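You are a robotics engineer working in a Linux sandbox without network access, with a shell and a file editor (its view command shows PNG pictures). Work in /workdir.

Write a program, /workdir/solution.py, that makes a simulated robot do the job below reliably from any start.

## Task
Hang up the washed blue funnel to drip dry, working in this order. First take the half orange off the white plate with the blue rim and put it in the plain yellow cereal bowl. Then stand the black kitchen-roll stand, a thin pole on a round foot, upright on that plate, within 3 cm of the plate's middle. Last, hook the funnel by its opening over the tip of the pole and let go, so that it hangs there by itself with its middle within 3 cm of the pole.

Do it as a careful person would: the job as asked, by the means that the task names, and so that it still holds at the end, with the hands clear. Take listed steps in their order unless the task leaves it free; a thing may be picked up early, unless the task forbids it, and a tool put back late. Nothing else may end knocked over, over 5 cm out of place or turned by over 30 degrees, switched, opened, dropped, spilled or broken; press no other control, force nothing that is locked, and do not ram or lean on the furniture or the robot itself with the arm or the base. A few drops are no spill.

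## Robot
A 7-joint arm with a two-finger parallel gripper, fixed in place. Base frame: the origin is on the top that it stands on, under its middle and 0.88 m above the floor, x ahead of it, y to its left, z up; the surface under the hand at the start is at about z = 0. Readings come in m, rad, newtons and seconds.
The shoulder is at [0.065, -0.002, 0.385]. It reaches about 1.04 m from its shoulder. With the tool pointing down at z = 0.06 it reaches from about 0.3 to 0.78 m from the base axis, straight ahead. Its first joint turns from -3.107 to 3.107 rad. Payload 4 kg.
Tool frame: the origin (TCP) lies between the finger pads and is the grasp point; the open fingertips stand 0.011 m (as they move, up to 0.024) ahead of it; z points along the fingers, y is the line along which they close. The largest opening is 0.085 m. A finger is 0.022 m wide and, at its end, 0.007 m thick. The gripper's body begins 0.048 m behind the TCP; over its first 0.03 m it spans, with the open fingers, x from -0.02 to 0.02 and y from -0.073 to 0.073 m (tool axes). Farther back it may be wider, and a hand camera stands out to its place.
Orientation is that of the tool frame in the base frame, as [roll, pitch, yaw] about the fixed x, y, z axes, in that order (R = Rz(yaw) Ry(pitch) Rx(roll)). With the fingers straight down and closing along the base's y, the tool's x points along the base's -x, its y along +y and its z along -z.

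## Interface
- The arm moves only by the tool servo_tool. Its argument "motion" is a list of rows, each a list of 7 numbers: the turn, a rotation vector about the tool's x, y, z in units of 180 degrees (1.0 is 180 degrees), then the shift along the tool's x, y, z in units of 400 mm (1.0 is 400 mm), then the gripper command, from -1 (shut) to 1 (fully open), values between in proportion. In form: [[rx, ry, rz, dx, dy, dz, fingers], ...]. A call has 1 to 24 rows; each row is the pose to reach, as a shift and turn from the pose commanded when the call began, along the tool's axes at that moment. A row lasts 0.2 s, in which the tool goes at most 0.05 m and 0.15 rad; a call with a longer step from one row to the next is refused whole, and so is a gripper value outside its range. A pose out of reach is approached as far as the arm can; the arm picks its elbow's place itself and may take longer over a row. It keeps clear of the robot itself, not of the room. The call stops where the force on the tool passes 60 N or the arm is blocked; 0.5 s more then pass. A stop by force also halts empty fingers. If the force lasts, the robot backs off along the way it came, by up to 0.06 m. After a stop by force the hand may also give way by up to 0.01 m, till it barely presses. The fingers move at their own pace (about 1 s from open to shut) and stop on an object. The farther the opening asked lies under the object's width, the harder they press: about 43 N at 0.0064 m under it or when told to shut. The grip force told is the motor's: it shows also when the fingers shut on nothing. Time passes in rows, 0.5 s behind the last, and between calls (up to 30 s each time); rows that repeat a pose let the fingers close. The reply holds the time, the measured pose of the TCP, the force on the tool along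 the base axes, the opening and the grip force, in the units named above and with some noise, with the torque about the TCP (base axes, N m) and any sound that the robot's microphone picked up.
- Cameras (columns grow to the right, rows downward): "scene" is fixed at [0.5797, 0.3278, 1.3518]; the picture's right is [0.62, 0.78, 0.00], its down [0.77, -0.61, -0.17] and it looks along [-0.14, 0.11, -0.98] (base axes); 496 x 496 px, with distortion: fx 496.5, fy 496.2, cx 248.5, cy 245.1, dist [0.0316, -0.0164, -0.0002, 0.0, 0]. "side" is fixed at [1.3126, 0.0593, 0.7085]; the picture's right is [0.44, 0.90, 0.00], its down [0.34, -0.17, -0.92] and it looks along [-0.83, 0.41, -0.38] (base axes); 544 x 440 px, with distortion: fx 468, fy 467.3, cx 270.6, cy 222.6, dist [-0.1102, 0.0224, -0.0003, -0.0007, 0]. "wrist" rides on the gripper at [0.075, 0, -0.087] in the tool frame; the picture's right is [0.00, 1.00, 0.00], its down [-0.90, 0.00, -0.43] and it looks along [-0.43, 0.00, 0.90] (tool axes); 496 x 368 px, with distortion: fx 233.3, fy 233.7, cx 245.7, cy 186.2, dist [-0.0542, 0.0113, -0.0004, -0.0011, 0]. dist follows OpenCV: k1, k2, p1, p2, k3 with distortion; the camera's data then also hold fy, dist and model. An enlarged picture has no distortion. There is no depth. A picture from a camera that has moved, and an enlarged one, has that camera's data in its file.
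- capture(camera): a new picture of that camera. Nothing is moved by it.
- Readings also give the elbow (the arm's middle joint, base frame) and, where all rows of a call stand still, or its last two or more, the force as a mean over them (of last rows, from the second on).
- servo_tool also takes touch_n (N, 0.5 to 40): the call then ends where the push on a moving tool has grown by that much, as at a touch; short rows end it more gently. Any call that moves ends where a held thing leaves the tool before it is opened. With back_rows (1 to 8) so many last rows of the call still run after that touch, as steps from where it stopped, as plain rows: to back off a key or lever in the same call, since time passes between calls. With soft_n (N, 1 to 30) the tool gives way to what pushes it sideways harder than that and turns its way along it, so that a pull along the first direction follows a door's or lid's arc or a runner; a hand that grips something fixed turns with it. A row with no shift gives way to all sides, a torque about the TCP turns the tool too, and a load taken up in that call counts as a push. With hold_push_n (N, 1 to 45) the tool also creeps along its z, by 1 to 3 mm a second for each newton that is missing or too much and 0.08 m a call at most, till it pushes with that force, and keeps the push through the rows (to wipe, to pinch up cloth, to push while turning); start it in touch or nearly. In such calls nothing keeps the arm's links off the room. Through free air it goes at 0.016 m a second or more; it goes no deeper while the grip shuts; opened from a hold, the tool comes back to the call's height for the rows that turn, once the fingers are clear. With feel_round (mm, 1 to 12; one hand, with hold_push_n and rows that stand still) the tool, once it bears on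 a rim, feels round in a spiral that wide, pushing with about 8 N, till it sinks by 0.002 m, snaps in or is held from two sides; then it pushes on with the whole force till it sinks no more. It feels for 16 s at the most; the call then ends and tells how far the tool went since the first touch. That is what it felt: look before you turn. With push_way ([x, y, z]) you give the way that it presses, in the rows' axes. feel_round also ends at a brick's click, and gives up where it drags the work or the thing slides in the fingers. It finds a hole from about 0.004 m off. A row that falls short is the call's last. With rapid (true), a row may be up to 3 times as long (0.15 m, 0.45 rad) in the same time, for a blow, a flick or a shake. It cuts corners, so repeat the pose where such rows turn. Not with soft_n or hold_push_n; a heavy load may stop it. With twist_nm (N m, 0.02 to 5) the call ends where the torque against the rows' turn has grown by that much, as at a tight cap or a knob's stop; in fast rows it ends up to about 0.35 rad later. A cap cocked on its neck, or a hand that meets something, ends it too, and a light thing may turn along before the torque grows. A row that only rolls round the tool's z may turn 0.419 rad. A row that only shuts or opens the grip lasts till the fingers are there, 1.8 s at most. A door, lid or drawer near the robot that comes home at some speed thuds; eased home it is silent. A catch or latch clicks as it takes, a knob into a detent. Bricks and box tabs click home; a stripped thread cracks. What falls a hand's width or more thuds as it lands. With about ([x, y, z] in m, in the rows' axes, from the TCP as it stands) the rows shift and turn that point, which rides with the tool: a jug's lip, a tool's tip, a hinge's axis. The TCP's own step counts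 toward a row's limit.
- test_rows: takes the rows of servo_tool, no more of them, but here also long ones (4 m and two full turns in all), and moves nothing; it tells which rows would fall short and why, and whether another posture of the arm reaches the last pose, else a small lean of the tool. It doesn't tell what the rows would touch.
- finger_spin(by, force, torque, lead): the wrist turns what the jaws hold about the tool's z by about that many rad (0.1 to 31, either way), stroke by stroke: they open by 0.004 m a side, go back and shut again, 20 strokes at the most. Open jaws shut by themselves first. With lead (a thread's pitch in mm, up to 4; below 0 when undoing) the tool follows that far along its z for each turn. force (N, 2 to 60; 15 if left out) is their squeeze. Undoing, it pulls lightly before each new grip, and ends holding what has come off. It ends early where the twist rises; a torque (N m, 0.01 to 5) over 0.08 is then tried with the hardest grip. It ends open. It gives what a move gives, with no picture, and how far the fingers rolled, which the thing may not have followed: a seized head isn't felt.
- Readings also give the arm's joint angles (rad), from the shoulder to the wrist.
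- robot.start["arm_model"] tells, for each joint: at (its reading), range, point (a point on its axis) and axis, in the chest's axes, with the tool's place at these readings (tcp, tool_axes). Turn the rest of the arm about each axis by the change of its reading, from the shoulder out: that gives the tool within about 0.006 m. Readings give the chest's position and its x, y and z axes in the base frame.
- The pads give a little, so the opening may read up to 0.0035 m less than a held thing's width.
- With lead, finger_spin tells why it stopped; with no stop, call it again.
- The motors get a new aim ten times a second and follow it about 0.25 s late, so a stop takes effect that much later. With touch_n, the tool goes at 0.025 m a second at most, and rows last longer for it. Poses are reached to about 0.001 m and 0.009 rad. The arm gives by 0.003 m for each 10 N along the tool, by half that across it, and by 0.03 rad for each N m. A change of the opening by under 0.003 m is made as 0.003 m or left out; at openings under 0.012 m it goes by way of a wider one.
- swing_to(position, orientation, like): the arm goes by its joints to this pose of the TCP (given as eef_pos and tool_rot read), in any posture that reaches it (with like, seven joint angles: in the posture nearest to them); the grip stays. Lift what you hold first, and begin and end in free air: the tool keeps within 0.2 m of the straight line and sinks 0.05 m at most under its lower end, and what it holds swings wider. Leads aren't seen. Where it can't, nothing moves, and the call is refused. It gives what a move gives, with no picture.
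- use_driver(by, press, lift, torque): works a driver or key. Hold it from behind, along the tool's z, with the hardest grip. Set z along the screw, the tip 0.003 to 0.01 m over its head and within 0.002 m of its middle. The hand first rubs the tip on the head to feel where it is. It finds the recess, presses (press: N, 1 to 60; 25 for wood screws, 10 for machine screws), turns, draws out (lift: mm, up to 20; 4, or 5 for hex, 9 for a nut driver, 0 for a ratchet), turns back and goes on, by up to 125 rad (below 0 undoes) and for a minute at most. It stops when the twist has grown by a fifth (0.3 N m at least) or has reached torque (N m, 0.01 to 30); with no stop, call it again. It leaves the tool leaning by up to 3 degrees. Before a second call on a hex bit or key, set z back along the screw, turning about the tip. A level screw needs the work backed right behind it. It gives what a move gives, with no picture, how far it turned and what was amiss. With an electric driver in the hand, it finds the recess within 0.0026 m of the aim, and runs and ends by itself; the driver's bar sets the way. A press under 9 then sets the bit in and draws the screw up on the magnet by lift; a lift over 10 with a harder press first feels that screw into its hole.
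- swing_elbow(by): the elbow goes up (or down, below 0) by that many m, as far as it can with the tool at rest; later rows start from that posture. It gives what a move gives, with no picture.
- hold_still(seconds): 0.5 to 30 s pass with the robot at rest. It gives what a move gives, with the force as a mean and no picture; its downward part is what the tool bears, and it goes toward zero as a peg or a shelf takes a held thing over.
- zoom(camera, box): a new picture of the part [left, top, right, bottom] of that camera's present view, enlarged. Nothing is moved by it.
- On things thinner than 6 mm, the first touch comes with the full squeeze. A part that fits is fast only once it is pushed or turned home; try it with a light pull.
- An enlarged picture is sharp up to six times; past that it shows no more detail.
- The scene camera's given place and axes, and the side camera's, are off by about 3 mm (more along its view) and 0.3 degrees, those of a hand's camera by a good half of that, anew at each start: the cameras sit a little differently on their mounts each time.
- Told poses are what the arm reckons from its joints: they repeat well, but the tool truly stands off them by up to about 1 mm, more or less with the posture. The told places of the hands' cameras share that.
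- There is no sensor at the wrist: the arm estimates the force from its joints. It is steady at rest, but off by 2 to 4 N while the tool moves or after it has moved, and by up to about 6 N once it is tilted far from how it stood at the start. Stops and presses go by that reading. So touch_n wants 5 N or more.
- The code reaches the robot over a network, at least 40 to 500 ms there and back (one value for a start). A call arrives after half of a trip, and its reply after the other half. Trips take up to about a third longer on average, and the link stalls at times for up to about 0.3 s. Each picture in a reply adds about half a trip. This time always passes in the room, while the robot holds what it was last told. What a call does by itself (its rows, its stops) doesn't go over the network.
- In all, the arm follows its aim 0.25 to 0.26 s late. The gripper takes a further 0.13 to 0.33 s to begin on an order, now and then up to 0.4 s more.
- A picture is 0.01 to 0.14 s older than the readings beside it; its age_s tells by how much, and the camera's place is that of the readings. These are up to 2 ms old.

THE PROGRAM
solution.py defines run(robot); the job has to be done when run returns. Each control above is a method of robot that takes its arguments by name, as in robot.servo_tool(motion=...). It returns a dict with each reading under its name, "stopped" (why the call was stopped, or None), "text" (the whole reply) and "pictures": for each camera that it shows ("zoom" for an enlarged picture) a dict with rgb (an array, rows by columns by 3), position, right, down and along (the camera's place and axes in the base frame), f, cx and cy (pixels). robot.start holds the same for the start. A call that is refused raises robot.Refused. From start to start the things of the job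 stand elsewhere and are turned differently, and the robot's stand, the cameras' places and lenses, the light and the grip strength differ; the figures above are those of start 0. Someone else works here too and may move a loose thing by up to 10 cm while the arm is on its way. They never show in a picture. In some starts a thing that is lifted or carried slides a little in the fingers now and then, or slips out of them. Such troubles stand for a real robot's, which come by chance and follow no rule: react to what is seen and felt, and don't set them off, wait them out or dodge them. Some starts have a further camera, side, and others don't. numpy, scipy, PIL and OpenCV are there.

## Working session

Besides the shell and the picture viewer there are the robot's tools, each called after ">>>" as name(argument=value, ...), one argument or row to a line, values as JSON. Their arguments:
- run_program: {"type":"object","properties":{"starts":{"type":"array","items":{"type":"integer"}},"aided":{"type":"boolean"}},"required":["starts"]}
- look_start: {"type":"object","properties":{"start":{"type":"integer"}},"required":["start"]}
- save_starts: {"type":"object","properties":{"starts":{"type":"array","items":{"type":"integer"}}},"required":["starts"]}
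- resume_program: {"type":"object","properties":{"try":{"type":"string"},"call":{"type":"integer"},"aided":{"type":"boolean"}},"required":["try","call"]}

Start 0 reads:
time: 0.0
eef_pos: [0.2185, 0.3066, 0.5009]
tool_rot: [3.142, 0.0, 3.142]
contact_force: [0.0, 0.0, 0.0]
ft_torque: [0.0, 0.0, 0.0]
grip_width: 0.0851
gripper_force: 0.0
joint angles: [1.114, 0.072, 0.026, 1.48, -0.002, 1.59, 2.054]
elbow: [0.078, 0.025, 0.8038]
chest position: [0.0, -0.0, 0.3849]
chest axes: [[1.0, 0.0, 0.0], [0.0, 1.0, 0.0], [0.0, 0.0, 1.0]]
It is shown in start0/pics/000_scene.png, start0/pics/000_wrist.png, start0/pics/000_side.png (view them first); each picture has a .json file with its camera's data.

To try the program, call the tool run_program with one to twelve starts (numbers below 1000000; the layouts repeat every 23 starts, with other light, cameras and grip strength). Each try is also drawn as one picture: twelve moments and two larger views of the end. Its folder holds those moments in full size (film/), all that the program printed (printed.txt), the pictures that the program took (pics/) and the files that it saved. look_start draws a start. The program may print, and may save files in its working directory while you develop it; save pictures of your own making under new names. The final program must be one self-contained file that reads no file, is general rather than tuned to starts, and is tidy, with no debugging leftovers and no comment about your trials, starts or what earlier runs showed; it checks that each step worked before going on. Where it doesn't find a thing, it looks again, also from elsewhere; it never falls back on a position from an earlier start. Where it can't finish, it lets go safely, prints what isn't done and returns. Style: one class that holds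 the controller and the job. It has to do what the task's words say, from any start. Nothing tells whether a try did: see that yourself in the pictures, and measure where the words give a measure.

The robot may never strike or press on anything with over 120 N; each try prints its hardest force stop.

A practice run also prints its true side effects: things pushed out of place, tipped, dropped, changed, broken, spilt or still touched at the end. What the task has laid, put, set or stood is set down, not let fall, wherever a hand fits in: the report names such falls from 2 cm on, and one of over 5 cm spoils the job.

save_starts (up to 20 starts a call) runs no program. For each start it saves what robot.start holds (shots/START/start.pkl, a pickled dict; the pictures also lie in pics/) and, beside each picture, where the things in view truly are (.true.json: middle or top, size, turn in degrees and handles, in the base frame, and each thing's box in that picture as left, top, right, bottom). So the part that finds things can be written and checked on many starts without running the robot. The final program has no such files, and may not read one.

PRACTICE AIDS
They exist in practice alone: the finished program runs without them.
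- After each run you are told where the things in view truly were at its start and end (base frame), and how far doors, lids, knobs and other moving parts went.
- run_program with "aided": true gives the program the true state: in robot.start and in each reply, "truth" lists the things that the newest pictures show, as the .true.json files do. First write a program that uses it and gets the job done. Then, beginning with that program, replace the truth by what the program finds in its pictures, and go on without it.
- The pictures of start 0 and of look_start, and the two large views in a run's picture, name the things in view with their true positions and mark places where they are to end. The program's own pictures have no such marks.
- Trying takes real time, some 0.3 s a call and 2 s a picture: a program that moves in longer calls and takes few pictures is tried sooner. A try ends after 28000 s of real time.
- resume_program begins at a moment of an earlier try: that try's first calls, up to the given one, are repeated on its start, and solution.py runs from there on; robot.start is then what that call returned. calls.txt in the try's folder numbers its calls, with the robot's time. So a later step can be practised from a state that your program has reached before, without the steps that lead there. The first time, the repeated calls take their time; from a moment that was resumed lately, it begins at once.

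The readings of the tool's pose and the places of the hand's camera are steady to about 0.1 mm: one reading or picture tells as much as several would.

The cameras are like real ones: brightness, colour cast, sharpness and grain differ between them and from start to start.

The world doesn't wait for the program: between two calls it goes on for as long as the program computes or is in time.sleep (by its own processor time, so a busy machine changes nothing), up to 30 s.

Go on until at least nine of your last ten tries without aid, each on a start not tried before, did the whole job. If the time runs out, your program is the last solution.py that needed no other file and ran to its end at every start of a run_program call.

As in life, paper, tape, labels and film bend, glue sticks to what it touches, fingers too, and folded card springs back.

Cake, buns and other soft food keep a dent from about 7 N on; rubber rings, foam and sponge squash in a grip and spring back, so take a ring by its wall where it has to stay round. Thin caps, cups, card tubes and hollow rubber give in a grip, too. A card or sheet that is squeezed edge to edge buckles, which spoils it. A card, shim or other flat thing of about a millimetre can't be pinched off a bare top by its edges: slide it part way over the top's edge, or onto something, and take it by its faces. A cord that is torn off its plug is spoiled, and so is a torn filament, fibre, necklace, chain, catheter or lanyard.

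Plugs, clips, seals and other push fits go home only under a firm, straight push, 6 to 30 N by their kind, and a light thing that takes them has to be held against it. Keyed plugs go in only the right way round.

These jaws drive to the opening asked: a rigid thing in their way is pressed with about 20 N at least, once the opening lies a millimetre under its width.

```bash
cd /workdir; ls -laR . | head -50; cat start0/pics/*.json; nproc; free -g; python3 -c "import cv2, scipy, numpy; print(cv2.__version__, scipy.__version__, numpy.__version__)"; python3 --version; pip list 2>/dev/null
```

```text
.:
total 16
drwxr-xr-x  4 agent agent 4096 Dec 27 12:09 .
drwxr-xr-x 22 root  root  4096 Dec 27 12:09 ..
drwxr-xr-x  2 agent agent 4096 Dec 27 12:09 pics
drwxr-xr-x  3 agent agent 4096 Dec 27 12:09 start0

./pics:
total 8
drwxr-xr-x 2 agent agent 4096 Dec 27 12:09 .
drwxr-xr-x 4 agent agent 4096 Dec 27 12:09 ..

./start0:
total 12
drwxr-xr-x 3 agent agent 4096 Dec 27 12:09 .
drwxr-xr-x 4 agent agent 4096 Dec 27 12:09 ..
drwxr-xr-x 2 agent agent 4096 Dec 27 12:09 pics

./start0/pics:
total 976
drwxr-xr-x 2 agent agent   4096 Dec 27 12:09 .
drwxr-xr-x 3 agent agent   4096 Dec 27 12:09 ..
-rw-r--r-- 1 agent agent    271 Jan  1  1970 000_scene.json
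-rw-r--r-- 1 agent agent 324874 Jan  1  1970 000_scene.png
-rw-r--r-- 1 agent agent    277 Jan  1  1970 000_side.json
-rw-r--r-- 1 agent agent 354503 Jan  1  1970 000_side.png
-rw-r--r-- 1 agent agent    274 Jan  1  1970 000_wrist.json
-rw-r--r-- 1 agent agent 293226 Jan  1  1970 000_wrist.png
{"position": [0.5797, 0.3278, 1.3518], "right": [0.6196, 0.7849, 0.0], "down": [0.7729, -0.61, -0.1748], "along": [-0.1372, 0.1083, -0.9846], "f": 496.5, "cx": 248.5, "cy": 245.1, "fy": 496.2, "dist": [0.0316, -0.0164, -0.0002, 0.0, 0], "model": "radial", "age_s": 0.035}{"position": [1.3126, 0.0593, 0.7085], "right": [0.4443, 0.8959, 0.0], "down": [0.3414, -0.1693, -0.9245], "along": [-0.8283, 0.4108, -0.3811], "f": 468.0, "cx": 270.6, "cy": 222.6, "fy": 467.3, "dist": [-0.1102, 0.0224, -0.0003, -0.0007, 0], "model": "radial", "age_s": 0.068}{"position": [0.144, 0.3067, 0.5882], "right": [-0.0002, 1.0, -0.0013], "down": [0.903, 0.0007, 0.4297], "along": [0.4297, -0.0011, -0.903], "f": 233.3, "cx": 245.7, "cy": 186.2, "fy": 233.7, "dist": [-0.0542, 0.0113, -0.0004, -0.0011, 0], "model": "radial", "age_s": 0.048}2
               total        used        free      shared  buff/cache   available
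Mem:               3           0           3           0           0           3
Swap:              0           0           0
4.12.0 1.16.1 2.3.5
Python 3.13.15
```

View /workdir/start0/pics/000_scene.png

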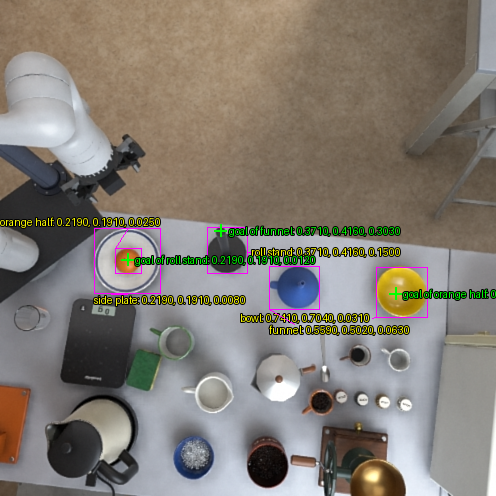

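View /workdir/start0/pics/000_wrist.png

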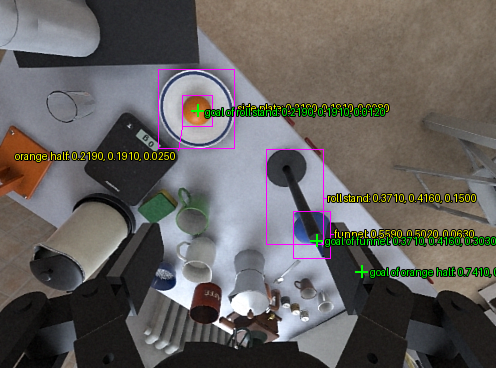

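View /workdir/start0/pics/000_side.png

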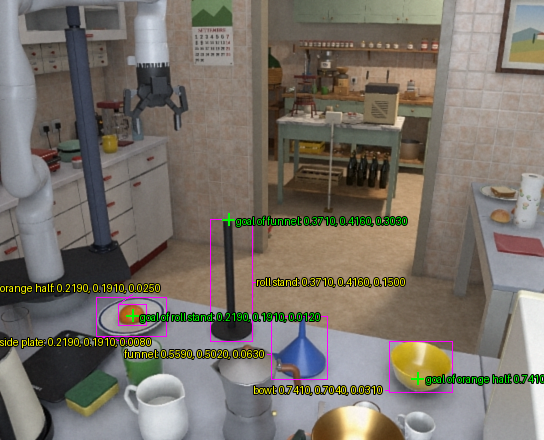

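>>> save_starts(
  starts=[0,1,2,3,4,5,6,7,8,9,10,11,12,13,14,15,16,17,18,19],
)

```text
shots/0: start.pkl, pics/000_scene.true.json, pics/000_wrist.true.json, pics/000_side.true.json
shots/1: start.pkl, pics/000_scene.true.json, pics/000_wrist.true.json, pics/000_side.true.json
shots/2: start.pkl, pics/000_scene.true.json, pics/000_wrist.true.json, pics/000_side.true.json
shots/3: start.pkl, pics/000_scene.true.json, pics/000_wrist.true.json, pics/000_side.true.json
shots/4: start.pkl, pics/000_scene.true.json, pics/000_wrist.true.json, pics/000_side.true.json
shots/5: start.pkl, pics/000_scene.true.json, pics/000_wrist.true.json, pics/000_side.true.json
shots/6: start.pkl, pics/000_scene.true.json, pics/000_wrist.true.json, pics/000_side.true.json
shots/7: start.pkl, pics/000_scene.true.json, pics/000_wrist.true.json, pics/000_side.true.json
shots/8: start.pkl, pics/000_scene.true.json, pics/000_wrist.true.json, pics/000_side.true.json
shots/9: start.pkl, pics/000_scene.true.json, pics/000_wrist.true.json, pics/000_side.true.json
shots/10: start.pkl, pics/000_scene.true.json, pics/000_wrist.true.json, pics/000_side.true.json
shots/11: start.pkl, pics/000_scene.true.json, pics/000_wrist.true.json, pics/000_side.true.json
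shots/12: start.pkl, pics/000_scene.true.json, pics/000_wrist.true.json, pics/000_side.true.json
shots/13: start.pkl, pics/000_scene.true.json, pics/000_wrist.true.json, pics/000_side.true.json
shots/14: start.pkl, pics/000_scene.true.json, pics/000_wrist.true.json, pics/000_side.true.json
shots/15: start.pkl, pics/000_scene.true.json, pics/000_wrist.true.json, pics/000_side.true.json
shots/16: start.pkl, pics/000_scene.true.json, pics/000_wrist.true.json, pics/000_side.true.json
shots/17: start.pkl, pics/000_scene.true.json, pics/000_wrist.true.json, pics/000_side.true.json
shots/18: start.pkl, pics/000_scene.true.json, pics/000_wrist.true.json, pics/000_side.true.json
shots/19: start.pkl, pics/000_scene.true.json, pics/000_wrist.true.json, pics/000_side.true.json
```

```bash
cd /workdir; ls shots/0 shots/0/pics; cat shots/0/pics/000_scene.true.json; python3 -c "
import pickle
d=pickle.load(open('shots/0/start.pkl','rb'))
for k,v in d.items():
    if k=='pictures':
        for c,p in v.items(): print(c,{kk:(vv.shape if kk=='rgb' else vv) for kk,vv in p.items()})
    else: print(k,repr(v))
"
```

```text
shots/0:
pics
start.pkl

shots/0/pics:
000_scene.json
000_scene.png
000_scene.true.json
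000_side.json
000_side.png
000_side.true.json
000_wrist.json
000_wrist.png
000_wrist.true.json
{"time_s": 0.0, "things": [{"name": "orange half", "centre": [0.219, 0.191, 0.025], "size": [0.07, 0.07, 0.035], "yaw": -135.0, "tilt": 0, "foot_top_z": [0.007, 0.042], "box": [115, 248, 141, 273]}, {"name": "bowl", "centre": [0.741, 0.704, 0.031], "size": [0.13, 0.124, 0.061], "yaw": -26.0, "tilt": 0, "foot_top_z": [0.0, 0.061], "box": [376, 267, 427, 317]}, {"name": "roll stand", "centre": [0.371, 0.416, 0.15], "size": [0.11, 0.11, 0.3], "yaw": 2.0, "tilt": 0, "foot_top_z": [0.0, 0.3], "box": [207, 227, 247, 273]}, {"name": "side plate", "centre": [0.219, 0.191, 0.008], "size": [0.18, 0.18, 0.016], "yaw": -135.0, "tilt": 0, "foot_top_z": [0.0, 0.016], "box": [94, 228, 160, 293]}, {"name": "funnel", "centre": [0.559, 0.502, 0.063], "size": [0.135, 0.115, 0.125], "yaw": -135.0, "tilt": 0, "foot_top_z": [0.0, 0.125], "box": [269, 266, 319, 309]}]}stopped None
text 'time: 0.0\neef_pos: [0.2185, 0.3066, 0.5009]\ntool_rot: [3.142, 0.0, 3.142]\ncontact_force: [0.0, 0.0, 0.0]\nft_torque: [0.0, 0.0, 0.0]\ngrip_width: 0.0851\ngripper_force: 0.0\njoint angles: [1.114, 0.072, 0.026, 1.48, -0.002, 1.59, 2.054]\nelbow: [0.078, 0.025, 0.8038]\nchest position: [0.0, -0.0, 0.3849]\nchest axes: [[1.0, 0.0, 0.0], [0.0, 1.0, 0.0], [0.0, 0.0, 1.0]]'
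time 0.0
eef_pos [0.2185, 0.3066, 0.5009]
tool_rot [3.142, 0.0, 3.142]
contact_force [0.0, 0.0, 0.0]
ft_torque [0.0, 0.0, 0.0]
grip_width 0.0851
gripper_force 0.0
joint angles [1.114, 0.072, 0.026, 1.48, -0.002, 1.59, 2.054]
elbow [0.078, 0.025, 0.8038]
chest position [0.0, -0.0, 0.3849]
chest axes [[1.0, 0.0, 0.0], [0.0, 1.0, 0.0], [0.0, 0.0, 1.0]]
scene {'position': array([0.5797, 0.3278, 1.3518]), 'right': array([0.6196, 0.7849, 0.    ]), 'down': array([ 0.7729, -0.61  , -0.1748]), 'along': array([-0.1372,  0.1083, -0.9846]), 'f': 496.5, 'cx': 248.5, 'cy': 245.1, 'fy': 496.2, 'dist': array([ 0.0316, -0.0164, -0.0002,  0.    ,  0.    ]), 'model': 'radial', 'age_s': 0.035, 'rgb': (496, 496, 3)}
wrist {'position': array([0.144 , 0.3067, 0.5882]), 'right': array([-2.0e-04,  1.0e+00, -1.3e-03]), 'down': array([9.030e-01, 7.000e-04, 4.297e-01]), 'along': array([ 0.4297, -0.0011, -0.903 ]), 'f': 233.3, 'cx': 245.7, 'cy': 186.2, 'fy': 233.7, 'dist': array([-0.0542,  0.0113, -0.0004, -0.0011,  0.    ]), 'model': 'radial', 'age_s': 0.048, 'rgb': (368, 496, 3)}
side {'position': array([1.3126, 0.0593, 0.7085]), 'right': array([0.4443, 0.8959, 0.    ]), 'down': array([ 0.3414, -0.1693, -0.9245]), 'along': array([-0.8283,  0.4108, -0.3811]), 'f': 468.0, 'cx': 270.6, 'cy': 222.6, 'fy': 467.3, 'dist': array([-0.1102,  0.0224, -0.0003, -0.0007,  0.    ]), 'model': 'radial', 'age_s': 0.068, 'rgb': (440, 544, 3)}
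arm_model {'at': [1.11387, 0.07243, 0.0267, 1.47952, -0.00192, 1.58965, 2.05425], 'range': [[-3.05433, 3.05433], [-2.19911, 2.19911], [-3.05433, 3.05433], [0.03491, 2.53073], [-3.05433, 3.05433], [-2.04204, 2.04204], [-3.05433, 3.05433]], 'point': [[0.06, 0.0, -0.1283], [0.0648, -0.0024, 0.0], [0.0773, 0.0085, 0.2099], [0.0783, 0.0251, 0.4197], [0.1695, 0.2126, 0.4236], [0.2186, 0.3064, 0.4256], [0.2185, 0.3065, 0.2581]], 'axis': [[0.0, 0.0, 1.0], [-0.8974, 0.4411, 0.0], [-0.0319, -0.0649, -0.9974], [-0.8854, 0.4648, -0.0019], [-0.4647, -0.8853, -0.0188], [-0.8854, 0.4648, -0.0001], [-0.0001, 0.0, 1.0]], 'slides': [False, False, False, False, False, False, False], 'tcp': [0.2185, 0.3065, 0.1161], 'tool_axes': [[-1.0, -0.0001, -0.0001], [-0.0001, 1.0, 0.0], [0.0001, 0.0, -1.0]]}
```

>>> save_starts(
  starts=[20,21,22,23,24,25,26,27,28,29,30,31,32,33,34,35,36,37,38,39],
)

```text
shots/20: start.pkl, pics/000_scene.true.json, pics/000_wrist.true.json, pics/000_side.true.json
shots/21: start.pkl, pics/000_scene.true.json, pics/000_wrist.true.json, pics/000_side.true.json
shots/22: start.pkl, pics/000_scene.true.json, pics/000_wrist.true.json, pics/000_side.true.json
shots/23: start.pkl, pics/000_scene.true.json, pics/000_wrist.true.json, pics/000_side.true.json
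shots/24: start.pkl, pics/000_scene.true.json, pics/000_wrist.true.json, pics/000_side.true.json
shots/25: start.pkl, pics/000_scene.true.json, pics/000_wrist.true.json, pics/000_side.true.json
shots/26: start.pkl, pics/000_scene.true.json, pics/000_wrist.true.json, pics/000_side.true.json
shots/27: start.pkl, pics/000_scene.true.json, pics/000_wrist.true.json, pics/000_side.true.json
shots/28: start.pkl, pics/000_scene.true.json, pics/000_wrist.true.json, pics/000_side.true.json
shots/29: start.pkl, pics/000_scene.true.json, pics/000_wrist.true.json, pics/000_side.true.json
shots/30: start.pkl, pics/000_scene.true.json, pics/000_wrist.true.json, pics/000_side.true.json
shots/31: start.pkl, pics/000_scene.true.json, pics/000_wrist.true.json, pics/000_side.true.json
shots/32: start.pkl, pics/000_scene.true.json, pics/000_wrist.true.json, pics/000_side.true.json
shots/33: start.pkl, pics/000_scene.true.json, pics/000_wrist.true.json, pics/000_side.true.json
shots/34: start.pkl, pics/000_scene.true.json, pics/000_wrist.true.json, pics/000_side.true.json
shots/35: start.pkl, pics/000_scene.true.json, pics/000_wrist.true.json, pics/000_side.true.json
shots/36: start.pkl, pics/000_scene.true.json, pics/000_wrist.true.json, pics/000_side.true.json
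shots/37: start.pkl, pics/000_scene.true.json, pics/000_wrist.true.json, pics/000_side.true.json
shots/38: start.pkl, pics/000_scene.true.json, pics/000_wrist.true.json, pics/000_side.true.json
shots/39: start.pkl, pics/000_scene.true.json, pics/000_wrist.true.json, pics/000_side.true.json
```

```bash
cd /workdir; python3 -c "
import pickle,json,numpy as np
for s in range(40):
    d=pickle.load(open(f'shots/{s}/start.pkl','rb'))
    print(s,d['eef_pos'],d['tool_rot'],d['chest position'],d['joint angles'],[k for k in d if k in('scene','side','wrist')] , list(d.get('pictures',{}).keys()))
    t=json.load(open(f'shots/{s}/pics/000_scene.true.json'))['things']
    if s<24:
      for x in sorted(t,key=lambda x:x['name']): print('    ',x['name'],x['centre'],'r=%.2f'%np.hypot(*x['centre'][:2]),x['size'],x['yaw'],x['tilt'],x['foot_top_z'])
"
```

```text
0 [0.2185, 0.3066, 0.5009] [3.142, 0.0, 3.142] [0.0, -0.0, 0.3849] [1.114, 0.072, 0.026, 1.48, -0.002, 1.59, 2.054] [] ['scene', 'wrist', 'side']
     bowl [0.741, 0.704, 0.031] r=1.02 [0.13, 0.124, 0.061] -26.0 0 [0.0, 0.061]
     funnel [0.559, 0.502, 0.063] r=0.75 [0.135, 0.115, 0.125] -135.0 0 [0.0, 0.125]
     orange half [0.219, 0.191, 0.025] r=0.29 [0.07, 0.07, 0.035] -135.0 0 [0.007, 0.042]
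     roll stand [0.371, 0.416, 0.15] r=0.56 [0.11, 0.11, 0.3] 2.0 0 [0.0, 0.3]
     side plate [0.219, 0.191, 0.008] r=0.29 [0.18, 0.18, 0.016] -135.0 0 [0.0, 0.016]
1 [0.1073, 0.3606, 0.5433] [-3.141, 0.0, 3.14] [0.0, -0.0001, 0.3849] [0.977, 0.166, -0.576, 1.265, 0.091, 1.738, 1.607] [] ['scene', 'wrist', 'side']
     bowl [0.648, 0.733, 0.031] r=0.98 [0.13, 0.124, 0.061] 60.0 0 [0.0, 0.061]
     funnel [0.559, 0.502, 0.063] r=0.75 [0.135, 0.115, 0.125] -135.0 0 [0.0, 0.125]
     orange half [0.219, 0.191, 0.025] r=0.29 [0.07, 0.07, 0.035] -135.0 0 [0.007, 0.042]
     roll stand [0.356, 0.343, 0.15] r=0.49 [0.11, 0.11, 0.3] -114.0 0 [0.0, 0.3]
     side plate [0.219, 0.191, 0.008] r=0.29 [0.18, 0.18, 0.016] -135.0 0 [0.0, 0.016]
2 [0.3761, 0.0067, 0.5009] [-3.142, 0.0, 3.141] [-0.0, -0.0001, 0.3848] [-1.955, -0.48, -1.253, 1.525, -0.463, 1.756, -2.494] [] ['scene', 'wrist', 'side']
     bowl [1.034, -0.021, 0.031] r=1.03 [0.13, 0.124, 0.061] 179.0 0 [0.0, 0.061]
     funnel [0.75, -0.04, 0.063] r=0.75 [0.135, 0.115, 0.125] 180.0 0 [0.0, 0.125]
     orange half [0.29, -0.02, 0.025] r=0.29 [0.07, 0.07, 0.035] 180.0 0 [0.007, 0.042]
     roll stand [0.508, 0.056, 0.15] r=0.51 [0.11, 0.11, 0.3] 29.0 0 [0.0, 0.3]
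     side plate [0.29, -0.02, 0.008] r=0.29 [0.18, 0.18, 0.016] 180.0 0 [0.0, 0.016]
3 [0.3653, 0.0895, 0.502] [-3.14, 0.002, 3.14] [0.0003, -0.0001, 0.3847] [-0.963, 0.278, -1.593, 1.517, 0.279, 1.63, 2.524] [] ['scene', 'wrist', 'side']
     bowl [0.634, 0.708, 0.031] r=0.95 [0.13, 0.124, 0.061] -1.0 0 [0.0, 0.061]
     funnel [0.559, 0.502, 0.063] r=0.75 [0.135, 0.115, 0.125] -135.0 0 [0.0, 0.125]Traceback (most recent call last):
  File "<string>", line 8, in <module>
    for x in sorted(t,key=lambda x:x['name']): print('    ',x['name'],x['centre'],'r=%.2f'%np.hypot(*x['centre'][:2]),x['size'],x['yaw'],x['tilt'],x['foot_top_z'])
                                                                                                                      ~^^^^^^^^
KeyError: 'size'
```

```bash
cd /workdir; python3 -c "
import pickle,json,numpy as np
for s in range(40):
    d=pickle.load(open(f'shots/{s}/start.pkl','rb'))
    print(s,d['eef_pos'],d['joint angles'], list(d.get('pictures',{}).keys()), d['pictures']['scene']['position'])
    t=json.load(open(f'shots/{s}/pics/000_scene.true.json'))['things']
    if s<25:
      for x in sorted(t,key=lambda x:x['name']): 
        if 'size' not in x: print('   ',x); continue
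        print('    ',x['name'],x['centre'],'r=%.2f'%np.hypot(*x['centre'][:2]),x['size'] if s<1 else '',x['yaw'],x['tilt'])
"
```

```text
0 [0.2185, 0.3066, 0.5009] [1.114, 0.072, 0.026, 1.48, -0.002, 1.59, 2.054] ['scene', 'wrist', 'side'] [0.5797 0.3278 1.3518]
     bowl [0.741, 0.704, 0.031] r=1.02 [0.13, 0.124, 0.061] -26.0 0
     funnel [0.559, 0.502, 0.063] r=0.75 [0.135, 0.115, 0.125] -135.0 0
     orange half [0.219, 0.191, 0.025] r=0.29 [0.07, 0.07, 0.035] -135.0 0
     roll stand [0.371, 0.416, 0.15] r=0.56 [0.11, 0.11, 0.3] 2.0 0
     side plate [0.219, 0.191, 0.008] r=0.29 [0.18, 0.18, 0.016] -135.0 0
1 [0.1073, 0.3606, 0.5433] [0.977, 0.166, -0.576, 1.265, 0.091, 1.738, 1.607] ['scene', 'wrist', 'side'] [0.4602 0.8195 1.2668]
     bowl [0.648, 0.733, 0.031] r=0.98  60.0 0
     funnel [0.559, 0.502, 0.063] r=0.75  -135.0 0
     orange half [0.219, 0.191, 0.025] r=0.29  -135.0 0
     roll stand [0.356, 0.343, 0.15] r=0.49  -114.0 0
     side plate [0.219, 0.191, 0.008] r=0.29  -135.0 0
2 [0.3761, 0.0067, 0.5009] [-1.955, -0.48, -1.253, 1.525, -0.463, 1.756, -2.494] ['scene', 'wrist', 'side'] [0.4859 0.3099 1.3196]
     bowl [1.034, -0.021, 0.031] r=1.03  179.0 0
     funnel [0.75, -0.04, 0.063] r=0.75  180.0 0
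     orange half [0.29, -0.02, 0.025] r=0.29  180.0 0
     roll stand [0.508, 0.056, 0.15] r=0.51  29.0 0
     side plate [0.29, -0.02, 0.008] r=0.29  180.0 0
3 [0.3653, 0.0895, 0.502] [-0.963, 0.278, -1.593, 1.517, 0.279, 1.63, 2.524] ['scene', 'wrist', 'side'] [0.4474 0.5377 1.3476]
     bowl [0.634, 0.708, 0.031] r=0.95  -1.0 0
     funnel [0.559, 0.502, 0.063] r=0.75  -135.0 0
    {'name': 'kettle lid', 'centre': [0.537, -0.116, 0.215], 'handles': [[0.522, -0.121, 0.238]], 'moves': 'turns', 'axis': [-0.26, 0.97, 0.0], 'pivot': [0.594, -0.102, 0.215], 'now': -0.0, 'shut_open': [0.0, 82.0], 'box': [117, 74, 162, 116]}
     orange half [0.219, 0.191, 0.025] r=0.29  -135.0 0
     roll stand [0.378, 0.29, 0.15] r=0.48  65.0 0
     side plate [0.219, 0.191, 0.008] r=0.29  -135.0 0
4 [0.1143, 0.3583, 0.5014] [1.422, 0.113, 0.007, 1.431, 0.0, 1.595, 1.726] ['scene', 'wrist', 'side'] [0.2414 0.555  1.3527]
     bowl [0.687, 0.733, 0.031] r=1.00  0.0 0
     funnel [0.559, 0.502, 0.063] r=0.75  -135.0 0
     orange half [0.219, 0.191, 0.025] r=0.29  -135.0 0
     roll stand [0.445, 0.364, 0.15] r=0.57  52.0 0
     side plate [0.219, 0.191, 0.008] r=0.29  -135.0 0
5 [0.2593, 0.2723, 0.5658] [1.018, 0.072, 0.094, 1.271, -0.007, 1.799, 2.215] ['scene', 'wrist', 'side'] [0.1958 0.6943 1.2994]
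     bowl [0.744, 0.683, 0.031] r=1.01  177.0 0
     funnel [0.559, 0.502, 0.063] r=0.75  -135.0 0
     orange half [0.219, 0.191, 0.025] r=0.29  -135.0 0
     roll stand [0.384, 0.441, 0.15] r=0.58  134.0 0
     side plate [0.219, 0.191, 0.008] r=0.29  -135.0 0
6 [0.2124, 0.31, 0.5681] [1.162, 0.093, 0.061, 1.241, -0.005, 1.808, 2.04] ['scene', 'wrist', 'side'] [0.7024 0.3244 1.2997]
     bowl [0.742, 0.648, 0.031] r=0.99  138.0 0
     funnel [0.559, 0.502, 0.063] r=0.75  -135.0 0
     orange half [0.219, 0.191, 0.025] r=0.29  -135.0 0
     roll stand [0.352, 0.308, 0.15] r=0.47  -60.0 0
     side plate [0.219, 0.191, 0.008] r=0.29  -135.0 0
7 [0.3768, 0.0048, 0.5009] [1.941, -0.562, 1.173, 1.576, 0.525, 1.772, 2.428] ['scene', 'wrist', 'side'] [ 0.5895 -0.03    1.3155]
     bowl [0.705, 0.728, 0.031] r=1.01  111.0 0
    {'name': 'citrus press lever', 'centre': [0.41, -0.367, 0.305], 'handles': [[0.444, -0.401, 0.393]], 'moves': 'turns', 'axis': [0.71, 0.71, 0.0], 'pivot': [0.385, -0.343, 0.189], 'now': 112.0, 'shut_open': [0.0, 112.0]}
     funnel [0.559, 0.502, 0.063] r=0.75  -135.0 0
    {'name': 'kettle lid', 'centre': [0.537, -0.116, 0.215], 'handles': [[0.522, -0.121, 0.238]], 'moves': 'turns', 'axis': [-0.26, 0.97, 0.0], 'pivot': [0.594, -0.102, 0.215], 'now': -0.0, 'shut_open': [0.0, 82.0]}
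     orange half [0.219, 0.191, 0.025] r=0.29  -135.0 0
     roll stand [0.382, 0.377, 0.15] r=0.54  -73.0 0
     side plate [0.219, 0.191, 0.008] r=0.29  -135.0 0
8 [0.3678, 0.0795, 0.5009] [2.155, -0.527, 1.204, 1.574, 0.499, 1.751, 2.234] ['scene', 'wrist', 'side'] [0.7086 0.0476 1.2622]
     bowl [0.665, 0.658, 0.031] r=0.94  59.0 0
     funnel [0.559, 0.502, 0.063] r=0.75  -135.0 0
    {'name': 'kettle lid', 'centre': [0.537, -0.116, 0.215], 'handles': [[0.522, -0.121, 0.238]], 'moves': 'turns', 'axis': [-0.26, 0.97, 0.0], 'pivot': [0.594, -0.102, 0.215], 'now': -0.0, 'shut_open': [0.0, 82.0], 'box': [83, 495, 106, 497]}
     orange half [0.219, 0.191, 0.025] r=0.29  -135.0 0
     roll stand [0.458, 0.393, 0.15] r=0.60  120.0 0
     side plate [0.219, 0.191, 0.008] r=0.29  -135.0 0
9 [0.032, 0.3748, 0.5015] [1.136, 0.194, -0.639, 1.377, 0.115, 1.606, 1.381] ['scene', 'wrist', 'side'] [0.6427 0.3739 1.3115]
     bowl [0.668, 0.755, 0.031] r=1.01  -42.0 0
     funnel [0.559, 0.502, 0.063] r=0.75  -135.0 0
     orange half [0.219, 0.191, 0.025] r=0.29  -135.0 0
     roll stand [0.363, 0.45, 0.15] r=0.58  39.0 0
     side plate [0.219, 0.191, 0.008] r=0.29  -135.0 0
10 [0.2289, 0.299, 0.5383] [1.108, 0.073, 0.065, 1.358, -0.005, 1.71, 2.096] ['scene', 'wrist', 'side'] [0.5353 0.1472 1.3209]
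     bowl [0.732, 0.654, 0.031] r=0.98  64.0 0
     funnel [0.559, 0.502, 0.063] r=0.75  -135.0 0
     orange half [0.219, 0.191, 0.025] r=0.29  -135.0 0
     roll stand [0.397, 0.372, 0.15] r=0.54  170.0 0
     side plate [0.219, 0.191, 0.008] r=0.29  -135.0 0
11 [0.2912, 0.2381, 0.5923] [0.874, 0.077, 0.091, 1.18, -0.007, 1.887, 2.354] ['scene', 'wrist', 'side'] [0.2465 0.6885 1.2918]
     bowl [0.625, 0.693, 0.031] r=0.93  -2.0 0
     funnel [0.559, 0.502, 0.063] r=0.75  -135.0 0
     orange half [0.219, 0.191, 0.025] r=0.29  -135.0 0
     roll stand [0.317, 0.357, 0.15] r=0.48  154.0 0
     side plate [0.219, 0.191, 0.008] r=0.29  -135.0 0
12 [0.3812, -0.2569, 0.5012] [-0.337, 0.239, 0.468, 1.299, -0.106, 1.628, -2.354] ['scene', 'wrist', 'side'] [ 0.0169 -0.5613  1.279 ]
     bowl [0.699, -0.715, 0.031] r=1.00  62.0 0
     funnel [0.502, -0.559, 0.063] r=0.75  135.0 0
     orange half [0.191, -0.219, 0.025] r=0.29  135.0 0
     roll stand [0.414, -0.39, 0.15] r=0.57  93.0 0
     side plate [0.191, -0.219, 0.008] r=0.29  135.0 0
13 [0.093, 0.3648, 0.5344] [1.044, 0.164, -0.539, 1.292, 0.086, 1.709, 1.573] ['scene', 'wrist', 'side'] [0.6475 0.4714 1.3076]
     bowl [0.728, 0.665, 0.031] r=0.99  150.0 0
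     funnel [0.559, 0.502, 0.063] r=0.75  -135.0 0
     orange half [0.219, 0.191, 0.025] r=0.29  -135.0 0
     roll stand [0.351, 0.342, 0.15] r=0.49  -7.0 0
     side plate [0.219, 0.191, 0.008] r=0.29  -135.0 0
14 [0.3543, -0.1279, 0.5013] [-0.278, 0.01, 0.14, 1.543, -0.002, 1.587, -2.726] ['scene', 'wrist', 'side'] [ 0.4951 -0.5685  1.3192]
     bowl [0.701, -0.682, 0.031] r=0.98  136.0 0
     funnel [0.502, -0.559, 0.063] r=0.75  135.0 0
     orange half [0.191, -0.219, 0.025] r=0.29  135.0 0
     roll stand [0.475, -0.372, 0.15] r=0.60  -130.0 0
     side plate [0.191, -0.219, 0.008] r=0.29  135.0 0
15 [0.4075, 0.2128, 0.5393] [0.314, 0.255, -0.335, 1.152, 0.084, 1.749, 2.517] ['scene', 'wrist', 'side'] [0.207  0.2056 1.3223]
     bowl [0.751, 0.686, 0.031] r=1.02  -44.0 0
     funnel [0.559, 0.502, 0.063] r=0.75  -135.0 0
     orange half [0.219, 0.191, 0.025] r=0.29  -135.0 0
     roll stand [0.333, 0.402, 0.15] r=0.52  -86.0 0
     side plate [0.219, 0.191, 0.008] r=0.29  -135.0 0
16 [0.252, 0.2794, 0.6291] [1.033, 0.133, 0.089, 0.988, -0.012, 2.021, 2.185] ['scene', 'wrist', 'side'] [0.6462 0.6265 1.3145]
     bowl [0.732, 0.685, 0.031] r=1.00  -174.0 0
     funnel [0.559, 0.502, 0.063] r=0.75  -135.0 0
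     orange half [0.219, 0.191, 0.025] r=0.29  -135.0 0
     roll stand [0.477, 0.37, 0.15] r=0.60  -117.0 0
     side plate [0.219, 0.191, 0.008] r=0.29  -135.0 0
17 [0.3376, 0.1653, 0.564] [0.579, 0.038, 0.049, 1.314, -0.002, 1.791, 2.611] ['scene', 'wrist', 'side'] [0.3088 0.4249 1.3684]
     bowl [0.707, 0.728, 0.031] r=1.01  -26.0 0
     funnel [0.559, 0.502, 0.063] r=0.75  -135.0 0
     orange half [0.219, 0.191, 0.025] r=0.29  -135.0 0
     roll stand [0.374, 0.421, 0.15] r=0.56  129.0 0
     side plate [0.219, 0.191, 0.008] r=0.29  -135.0 0
18 [0.313, 0.3363, 0.5278] [0.944, 0.264, 0.031, 1.161, -0.009, 1.717, 2.227] ['scene', 'wrist', 'side'] [0.4814 0.2774 1.3186]
     bowl [0.598, 0.684, 0.031] r=0.91  50.0 0
     funnel [0.559, 0.502, 0.063] r=0.75  -135.0 0
     orange half [0.219, 0.191, 0.025] r=0.29  -135.0 0
     roll stand [0.399, 0.296, 0.15] r=0.50  61.0 0
     side plate [0.219, 0.191, 0.008] r=0.29  -135.0 0
19 [0.1848, 0.3281, 0.5009] [1.185, 0.089, -0.021, 1.461, 0.003, 1.592, 1.937] ['scene', 'wrist', 'side'] [0.7147 0.5285 1.2764]
     bowl [0.662, 0.684, 0.031] r=0.95  -151.0 0
     funnel [0.559, 0.502, 0.063] r=0.75  -135.0 0
     orange half [0.219, 0.191, 0.025] r=0.29  -135.0 0
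     roll stand [0.388, 0.394, 0.15] r=0.55  123.0 0
     side plate [0.219, 0.191, 0.008] r=0.29  -135.0 0
20 [0.1881, 0.3259, 0.5681] [1.286, 0.103, 0.112, 1.229, -0.012, 1.808, 1.962] ['scene', 'wrist', 'side'] [0.469  0.1707 1.2974]
     bowl [0.67, 0.634, 0.031] r=0.92  152.0 0
     funnel [0.559, 0.502, 0.063] r=0.75  -135.0 0
     orange half [0.219, 0.191, 0.025] r=0.29  -135.0 0
     roll stand [0.291, 0.383, 0.15] r=0.48  129.0 0
     side plate [0.219, 0.191, 0.008] r=0.29  -135.0 0
21 [0.1391, 0.3497, 0.5012] [1.333, 0.105, -0.01, 1.443, 0.0, 1.593, 1.799] ['scene', 'wrist', 'side'] [0.314  0.4742 1.3529]
     bowl [0.738, 0.668, 0.031] r=1.00  -13.0 0
     funnel [0.559, 0.502, 0.063] r=0.75  -135.0 0
     orange half [0.219, 0.191, 0.025] r=0.29  -135.0 0
     roll stand [0.433, 0.366, 0.15] r=0.57  156.0 0
     side plate [0.219, 0.191, 0.008] r=0.29  -135.0 0
22 [0.4287, 0.1665, 0.5009] [0.086, 0.248, -0.461, 1.295, 0.11, 1.623, 2.615] ['scene', 'wrist', 'side'] [0.6782 0.6071 1.3173]
     bowl [0.683, 0.738, 0.031] r=1.01  -147.0 0
     funnel [0.559, 0.502, 0.063] r=0.75  -135.0 0
    {'name': 'kettle lid', 'centre': [0.537, -0.116, 0.215], 'handles': [[0.522, -0.121, 0.238]], 'moves': 'turns', 'axis': [-0.26, 0.97, 0.0], 'pivot': [0.594, -0.102, 0.215], 'now': -0.0, 'shut_open': [0.0, 82.0], 'box': [30, 192, 73, 231]}
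     orange half [0.219, 0.191, 0.025] r=0.29  -135.0 0
     roll stand [0.331, 0.321, 0.15] r=0.46  -128.0 0
     side plate [0.219, 0.191, 0.008] r=0.29  -135.0 0
23 [0.3741, 0.0368, 0.5513] [2.028, -0.464, 1.22, 1.403, 0.457, 1.878, 2.442] ['scene', 'wrist', 'side'] [0.5595 0.2689 1.3694]
     bowl [0.741, 0.704, 0.031] r=1.02  -26.0 0
     funnel [0.559, 0.502, 0.063] r=0.75  -135.0 0
    {'name': 'kettle lid', 'centre': [0.537, -0.116, 0.215], 'handles': [[0.522, -0.121, 0.238]], 'moves': 'turns', 'axis': [-0.26, 0.97, 0.0], 'pivot': [0.594, -0.102, 0.215], 'now': -0.0, 'shut_open': [0.0, 82.0], 'box': [109, 442, 165, 498]}
     orange half [0.219, 0.191, 0.025] r=0.29  -135.0 0
     roll stand [0.37, 0.416, 0.15] r=0.56  2.0 0
     side plate [0.219, 0.191, 0.008] r=0.29  -135.0 0
24 [0.127, 0.3541, 0.5236] [1.381, 0.113, -0.002, 1.361, 0.002, 1.669, 1.763] ['scene', 'wrist', 'side'] [0.6018 0.7237 1.2793]
     bowl [0.648, 0.733, 0.031] r=0.98  60.0 0
     funnel [0.559, 0.502, 0.063] r=0.75  -135.0 0
     orange half [0.219, 0.191, 0.025] r=0.29  -135.0 0
     roll stand [0.356, 0.343, 0.15] r=0.49  -114.0 0
     side plate [0.219, 0.191, 0.008] r=0.29  -135.0 0
25 [0.3358, -0.1681, 0.5014] [-0.41, 0.017, 0.143, 1.538, 0.0, 1.588, -2.587] ['scene', 'wrist', 'side'] [ 0.8794 -0.1039  1.3189]
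26 [0.1278, 0.3542, 0.5341] [1.347, 0.117, -0.037, 1.323, 0.003, 1.702, 1.759] ['scene', 'wrist', 'side'] [0.483  0.6571 1.312 ]
27 [0.4081, 0.1849, 0.5303] [0.138, 0.229, -0.475, 1.227, 0.105, 1.709, 2.553] ['scene', 'wrist', 'side'] [0.5303 0.4627 1.3707]
28 [0.3758, 0.0227, 0.574] [2.028, -0.466, 1.218, 1.319, 0.471, 1.953, 2.48] ['scene', 'wrist', 'side'] [0.7386 0.1344 1.3172]
29 [0.235, 0.2929, 0.5007] [1.03, 0.065, 0.002, 1.487, 0.0, 1.59, 2.114] ['scene', 'wrist', 'side'] [0.8092 0.3632 1.2615]
30 [0.3422, 0.1583, 0.5834] [0.557, 0.049, 0.054, 1.239, -0.002, 1.852, 2.635] ['scene', 'wrist', 'side'] [0.2495 0.3295 1.3611]
31 [0.3296, 0.3207, 0.501] [0.929, 0.251, 0.084, 1.262, -0.021, 1.628, 2.293] ['scene', 'wrist', 'side'] [0.4318 0.0073 1.2715]
32 [0.1618, 0.3397, 0.5255] [1.354, 0.098, 0.089, 1.374, -0.009, 1.67, 1.874] ['scene', 'wrist', 'side'] [0.462  0.3278 1.3606]
33 [0.3544, 0.1274, 0.5707] [0.468, 0.035, 0.066, 1.295, -0.002, 1.812, 2.737] ['scene', 'wrist', 'side'] [0.4853 0.4561 1.3467]
34 [0.3078, 0.2148, 0.5762] [0.805, 0.056, 0.106, 1.255, -0.007, 1.831, 2.44] ['scene', 'wrist', 'side'] [0.405  0.6221 1.3164]
35 [0.1871, -0.3759, 0.5013] [-1.016, 0.195, 0.3, 1.339, -0.058, 1.614, -1.833] ['scene', 'wrist', 'side'] [ 0.5869 -0.3739  1.3424]
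36 [0.1497, 0.3451, 0.5011] [1.307, 0.101, -0.005, 1.447, 0.0, 1.593, 1.827] ['scene', 'wrist', 'side'] [0.179  0.2339 1.3159]
37 [0.3527, -0.132, 0.5357] [-0.284, 0.017, 0.148, 1.426, -0.003, 1.696, -2.707] ['scene', 'wrist', 'side'] [ 0.0534 -0.2522  1.2768]
38 [0.0041, 0.3763, 0.5017] [1.07, 0.243, -0.857, 1.36, 0.183, 1.62, 1.239] ['scene', 'wrist', 'side'] [0.4867 0.5437 1.3452]
39 [0.2247, 0.3568, 0.5013] [1.192, 0.187, 0.073, 1.344, -0.014, 1.611, 2.021] ['scene', 'wrist', 'side'] [0.5128 0.6576 1.3264]
```

```bash
cd /workdir; mkdir -p tmp; cat > mont.py <<'E'
import pickle,sys,numpy as np,cv2
def mont(ims,cols,labels=None):
    h=max(i.shape[0] for i in ims);w=max(i.shape[1] for i in ims)
    rows=(len(ims)+cols-1)//cols
    M=np.zeros((rows*h,cols*w,3),np.uint8)
    for k,i in enumerate(ims):
        i=i.copy()
        if labels: cv2.putText(i,str(labels[k]),(5,20),0,0.7,(255,0,255),2)
        M[k//cols*h:k//cols*h+i.shape[0],k%cols*w:k%cols*w+i.shape[1]]=i
    return M
if __name__=='__main__':
    cam=sys.argv[1]; ss=[int(x) for x in sys.argv[3:]]
    ims=[pickle.load(open(f'shots/{s}/start.pkl','rb'))['pictures'][cam]['rgb'] for s in ss]
    cv2.imwrite(sys.argv[2],mont(ims,4,ss)[...,::-1])
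E
python3 mont.py scene tmp/a.png 0 1 2 3 4 5 6 7 8 9 10 11; python3 mont.py scene tmp/b.png 12 13 14 15 16 17 18 19 20 21 22 23;python3 mont.py side tmp/c.png 0 1 2 3 4 5 6 7 8 12 14 22; python3 mont.py wrist tmp/d.png 0 1 2 3 4 5 6 7 8 12 14 22
```

```text
(no output)
```

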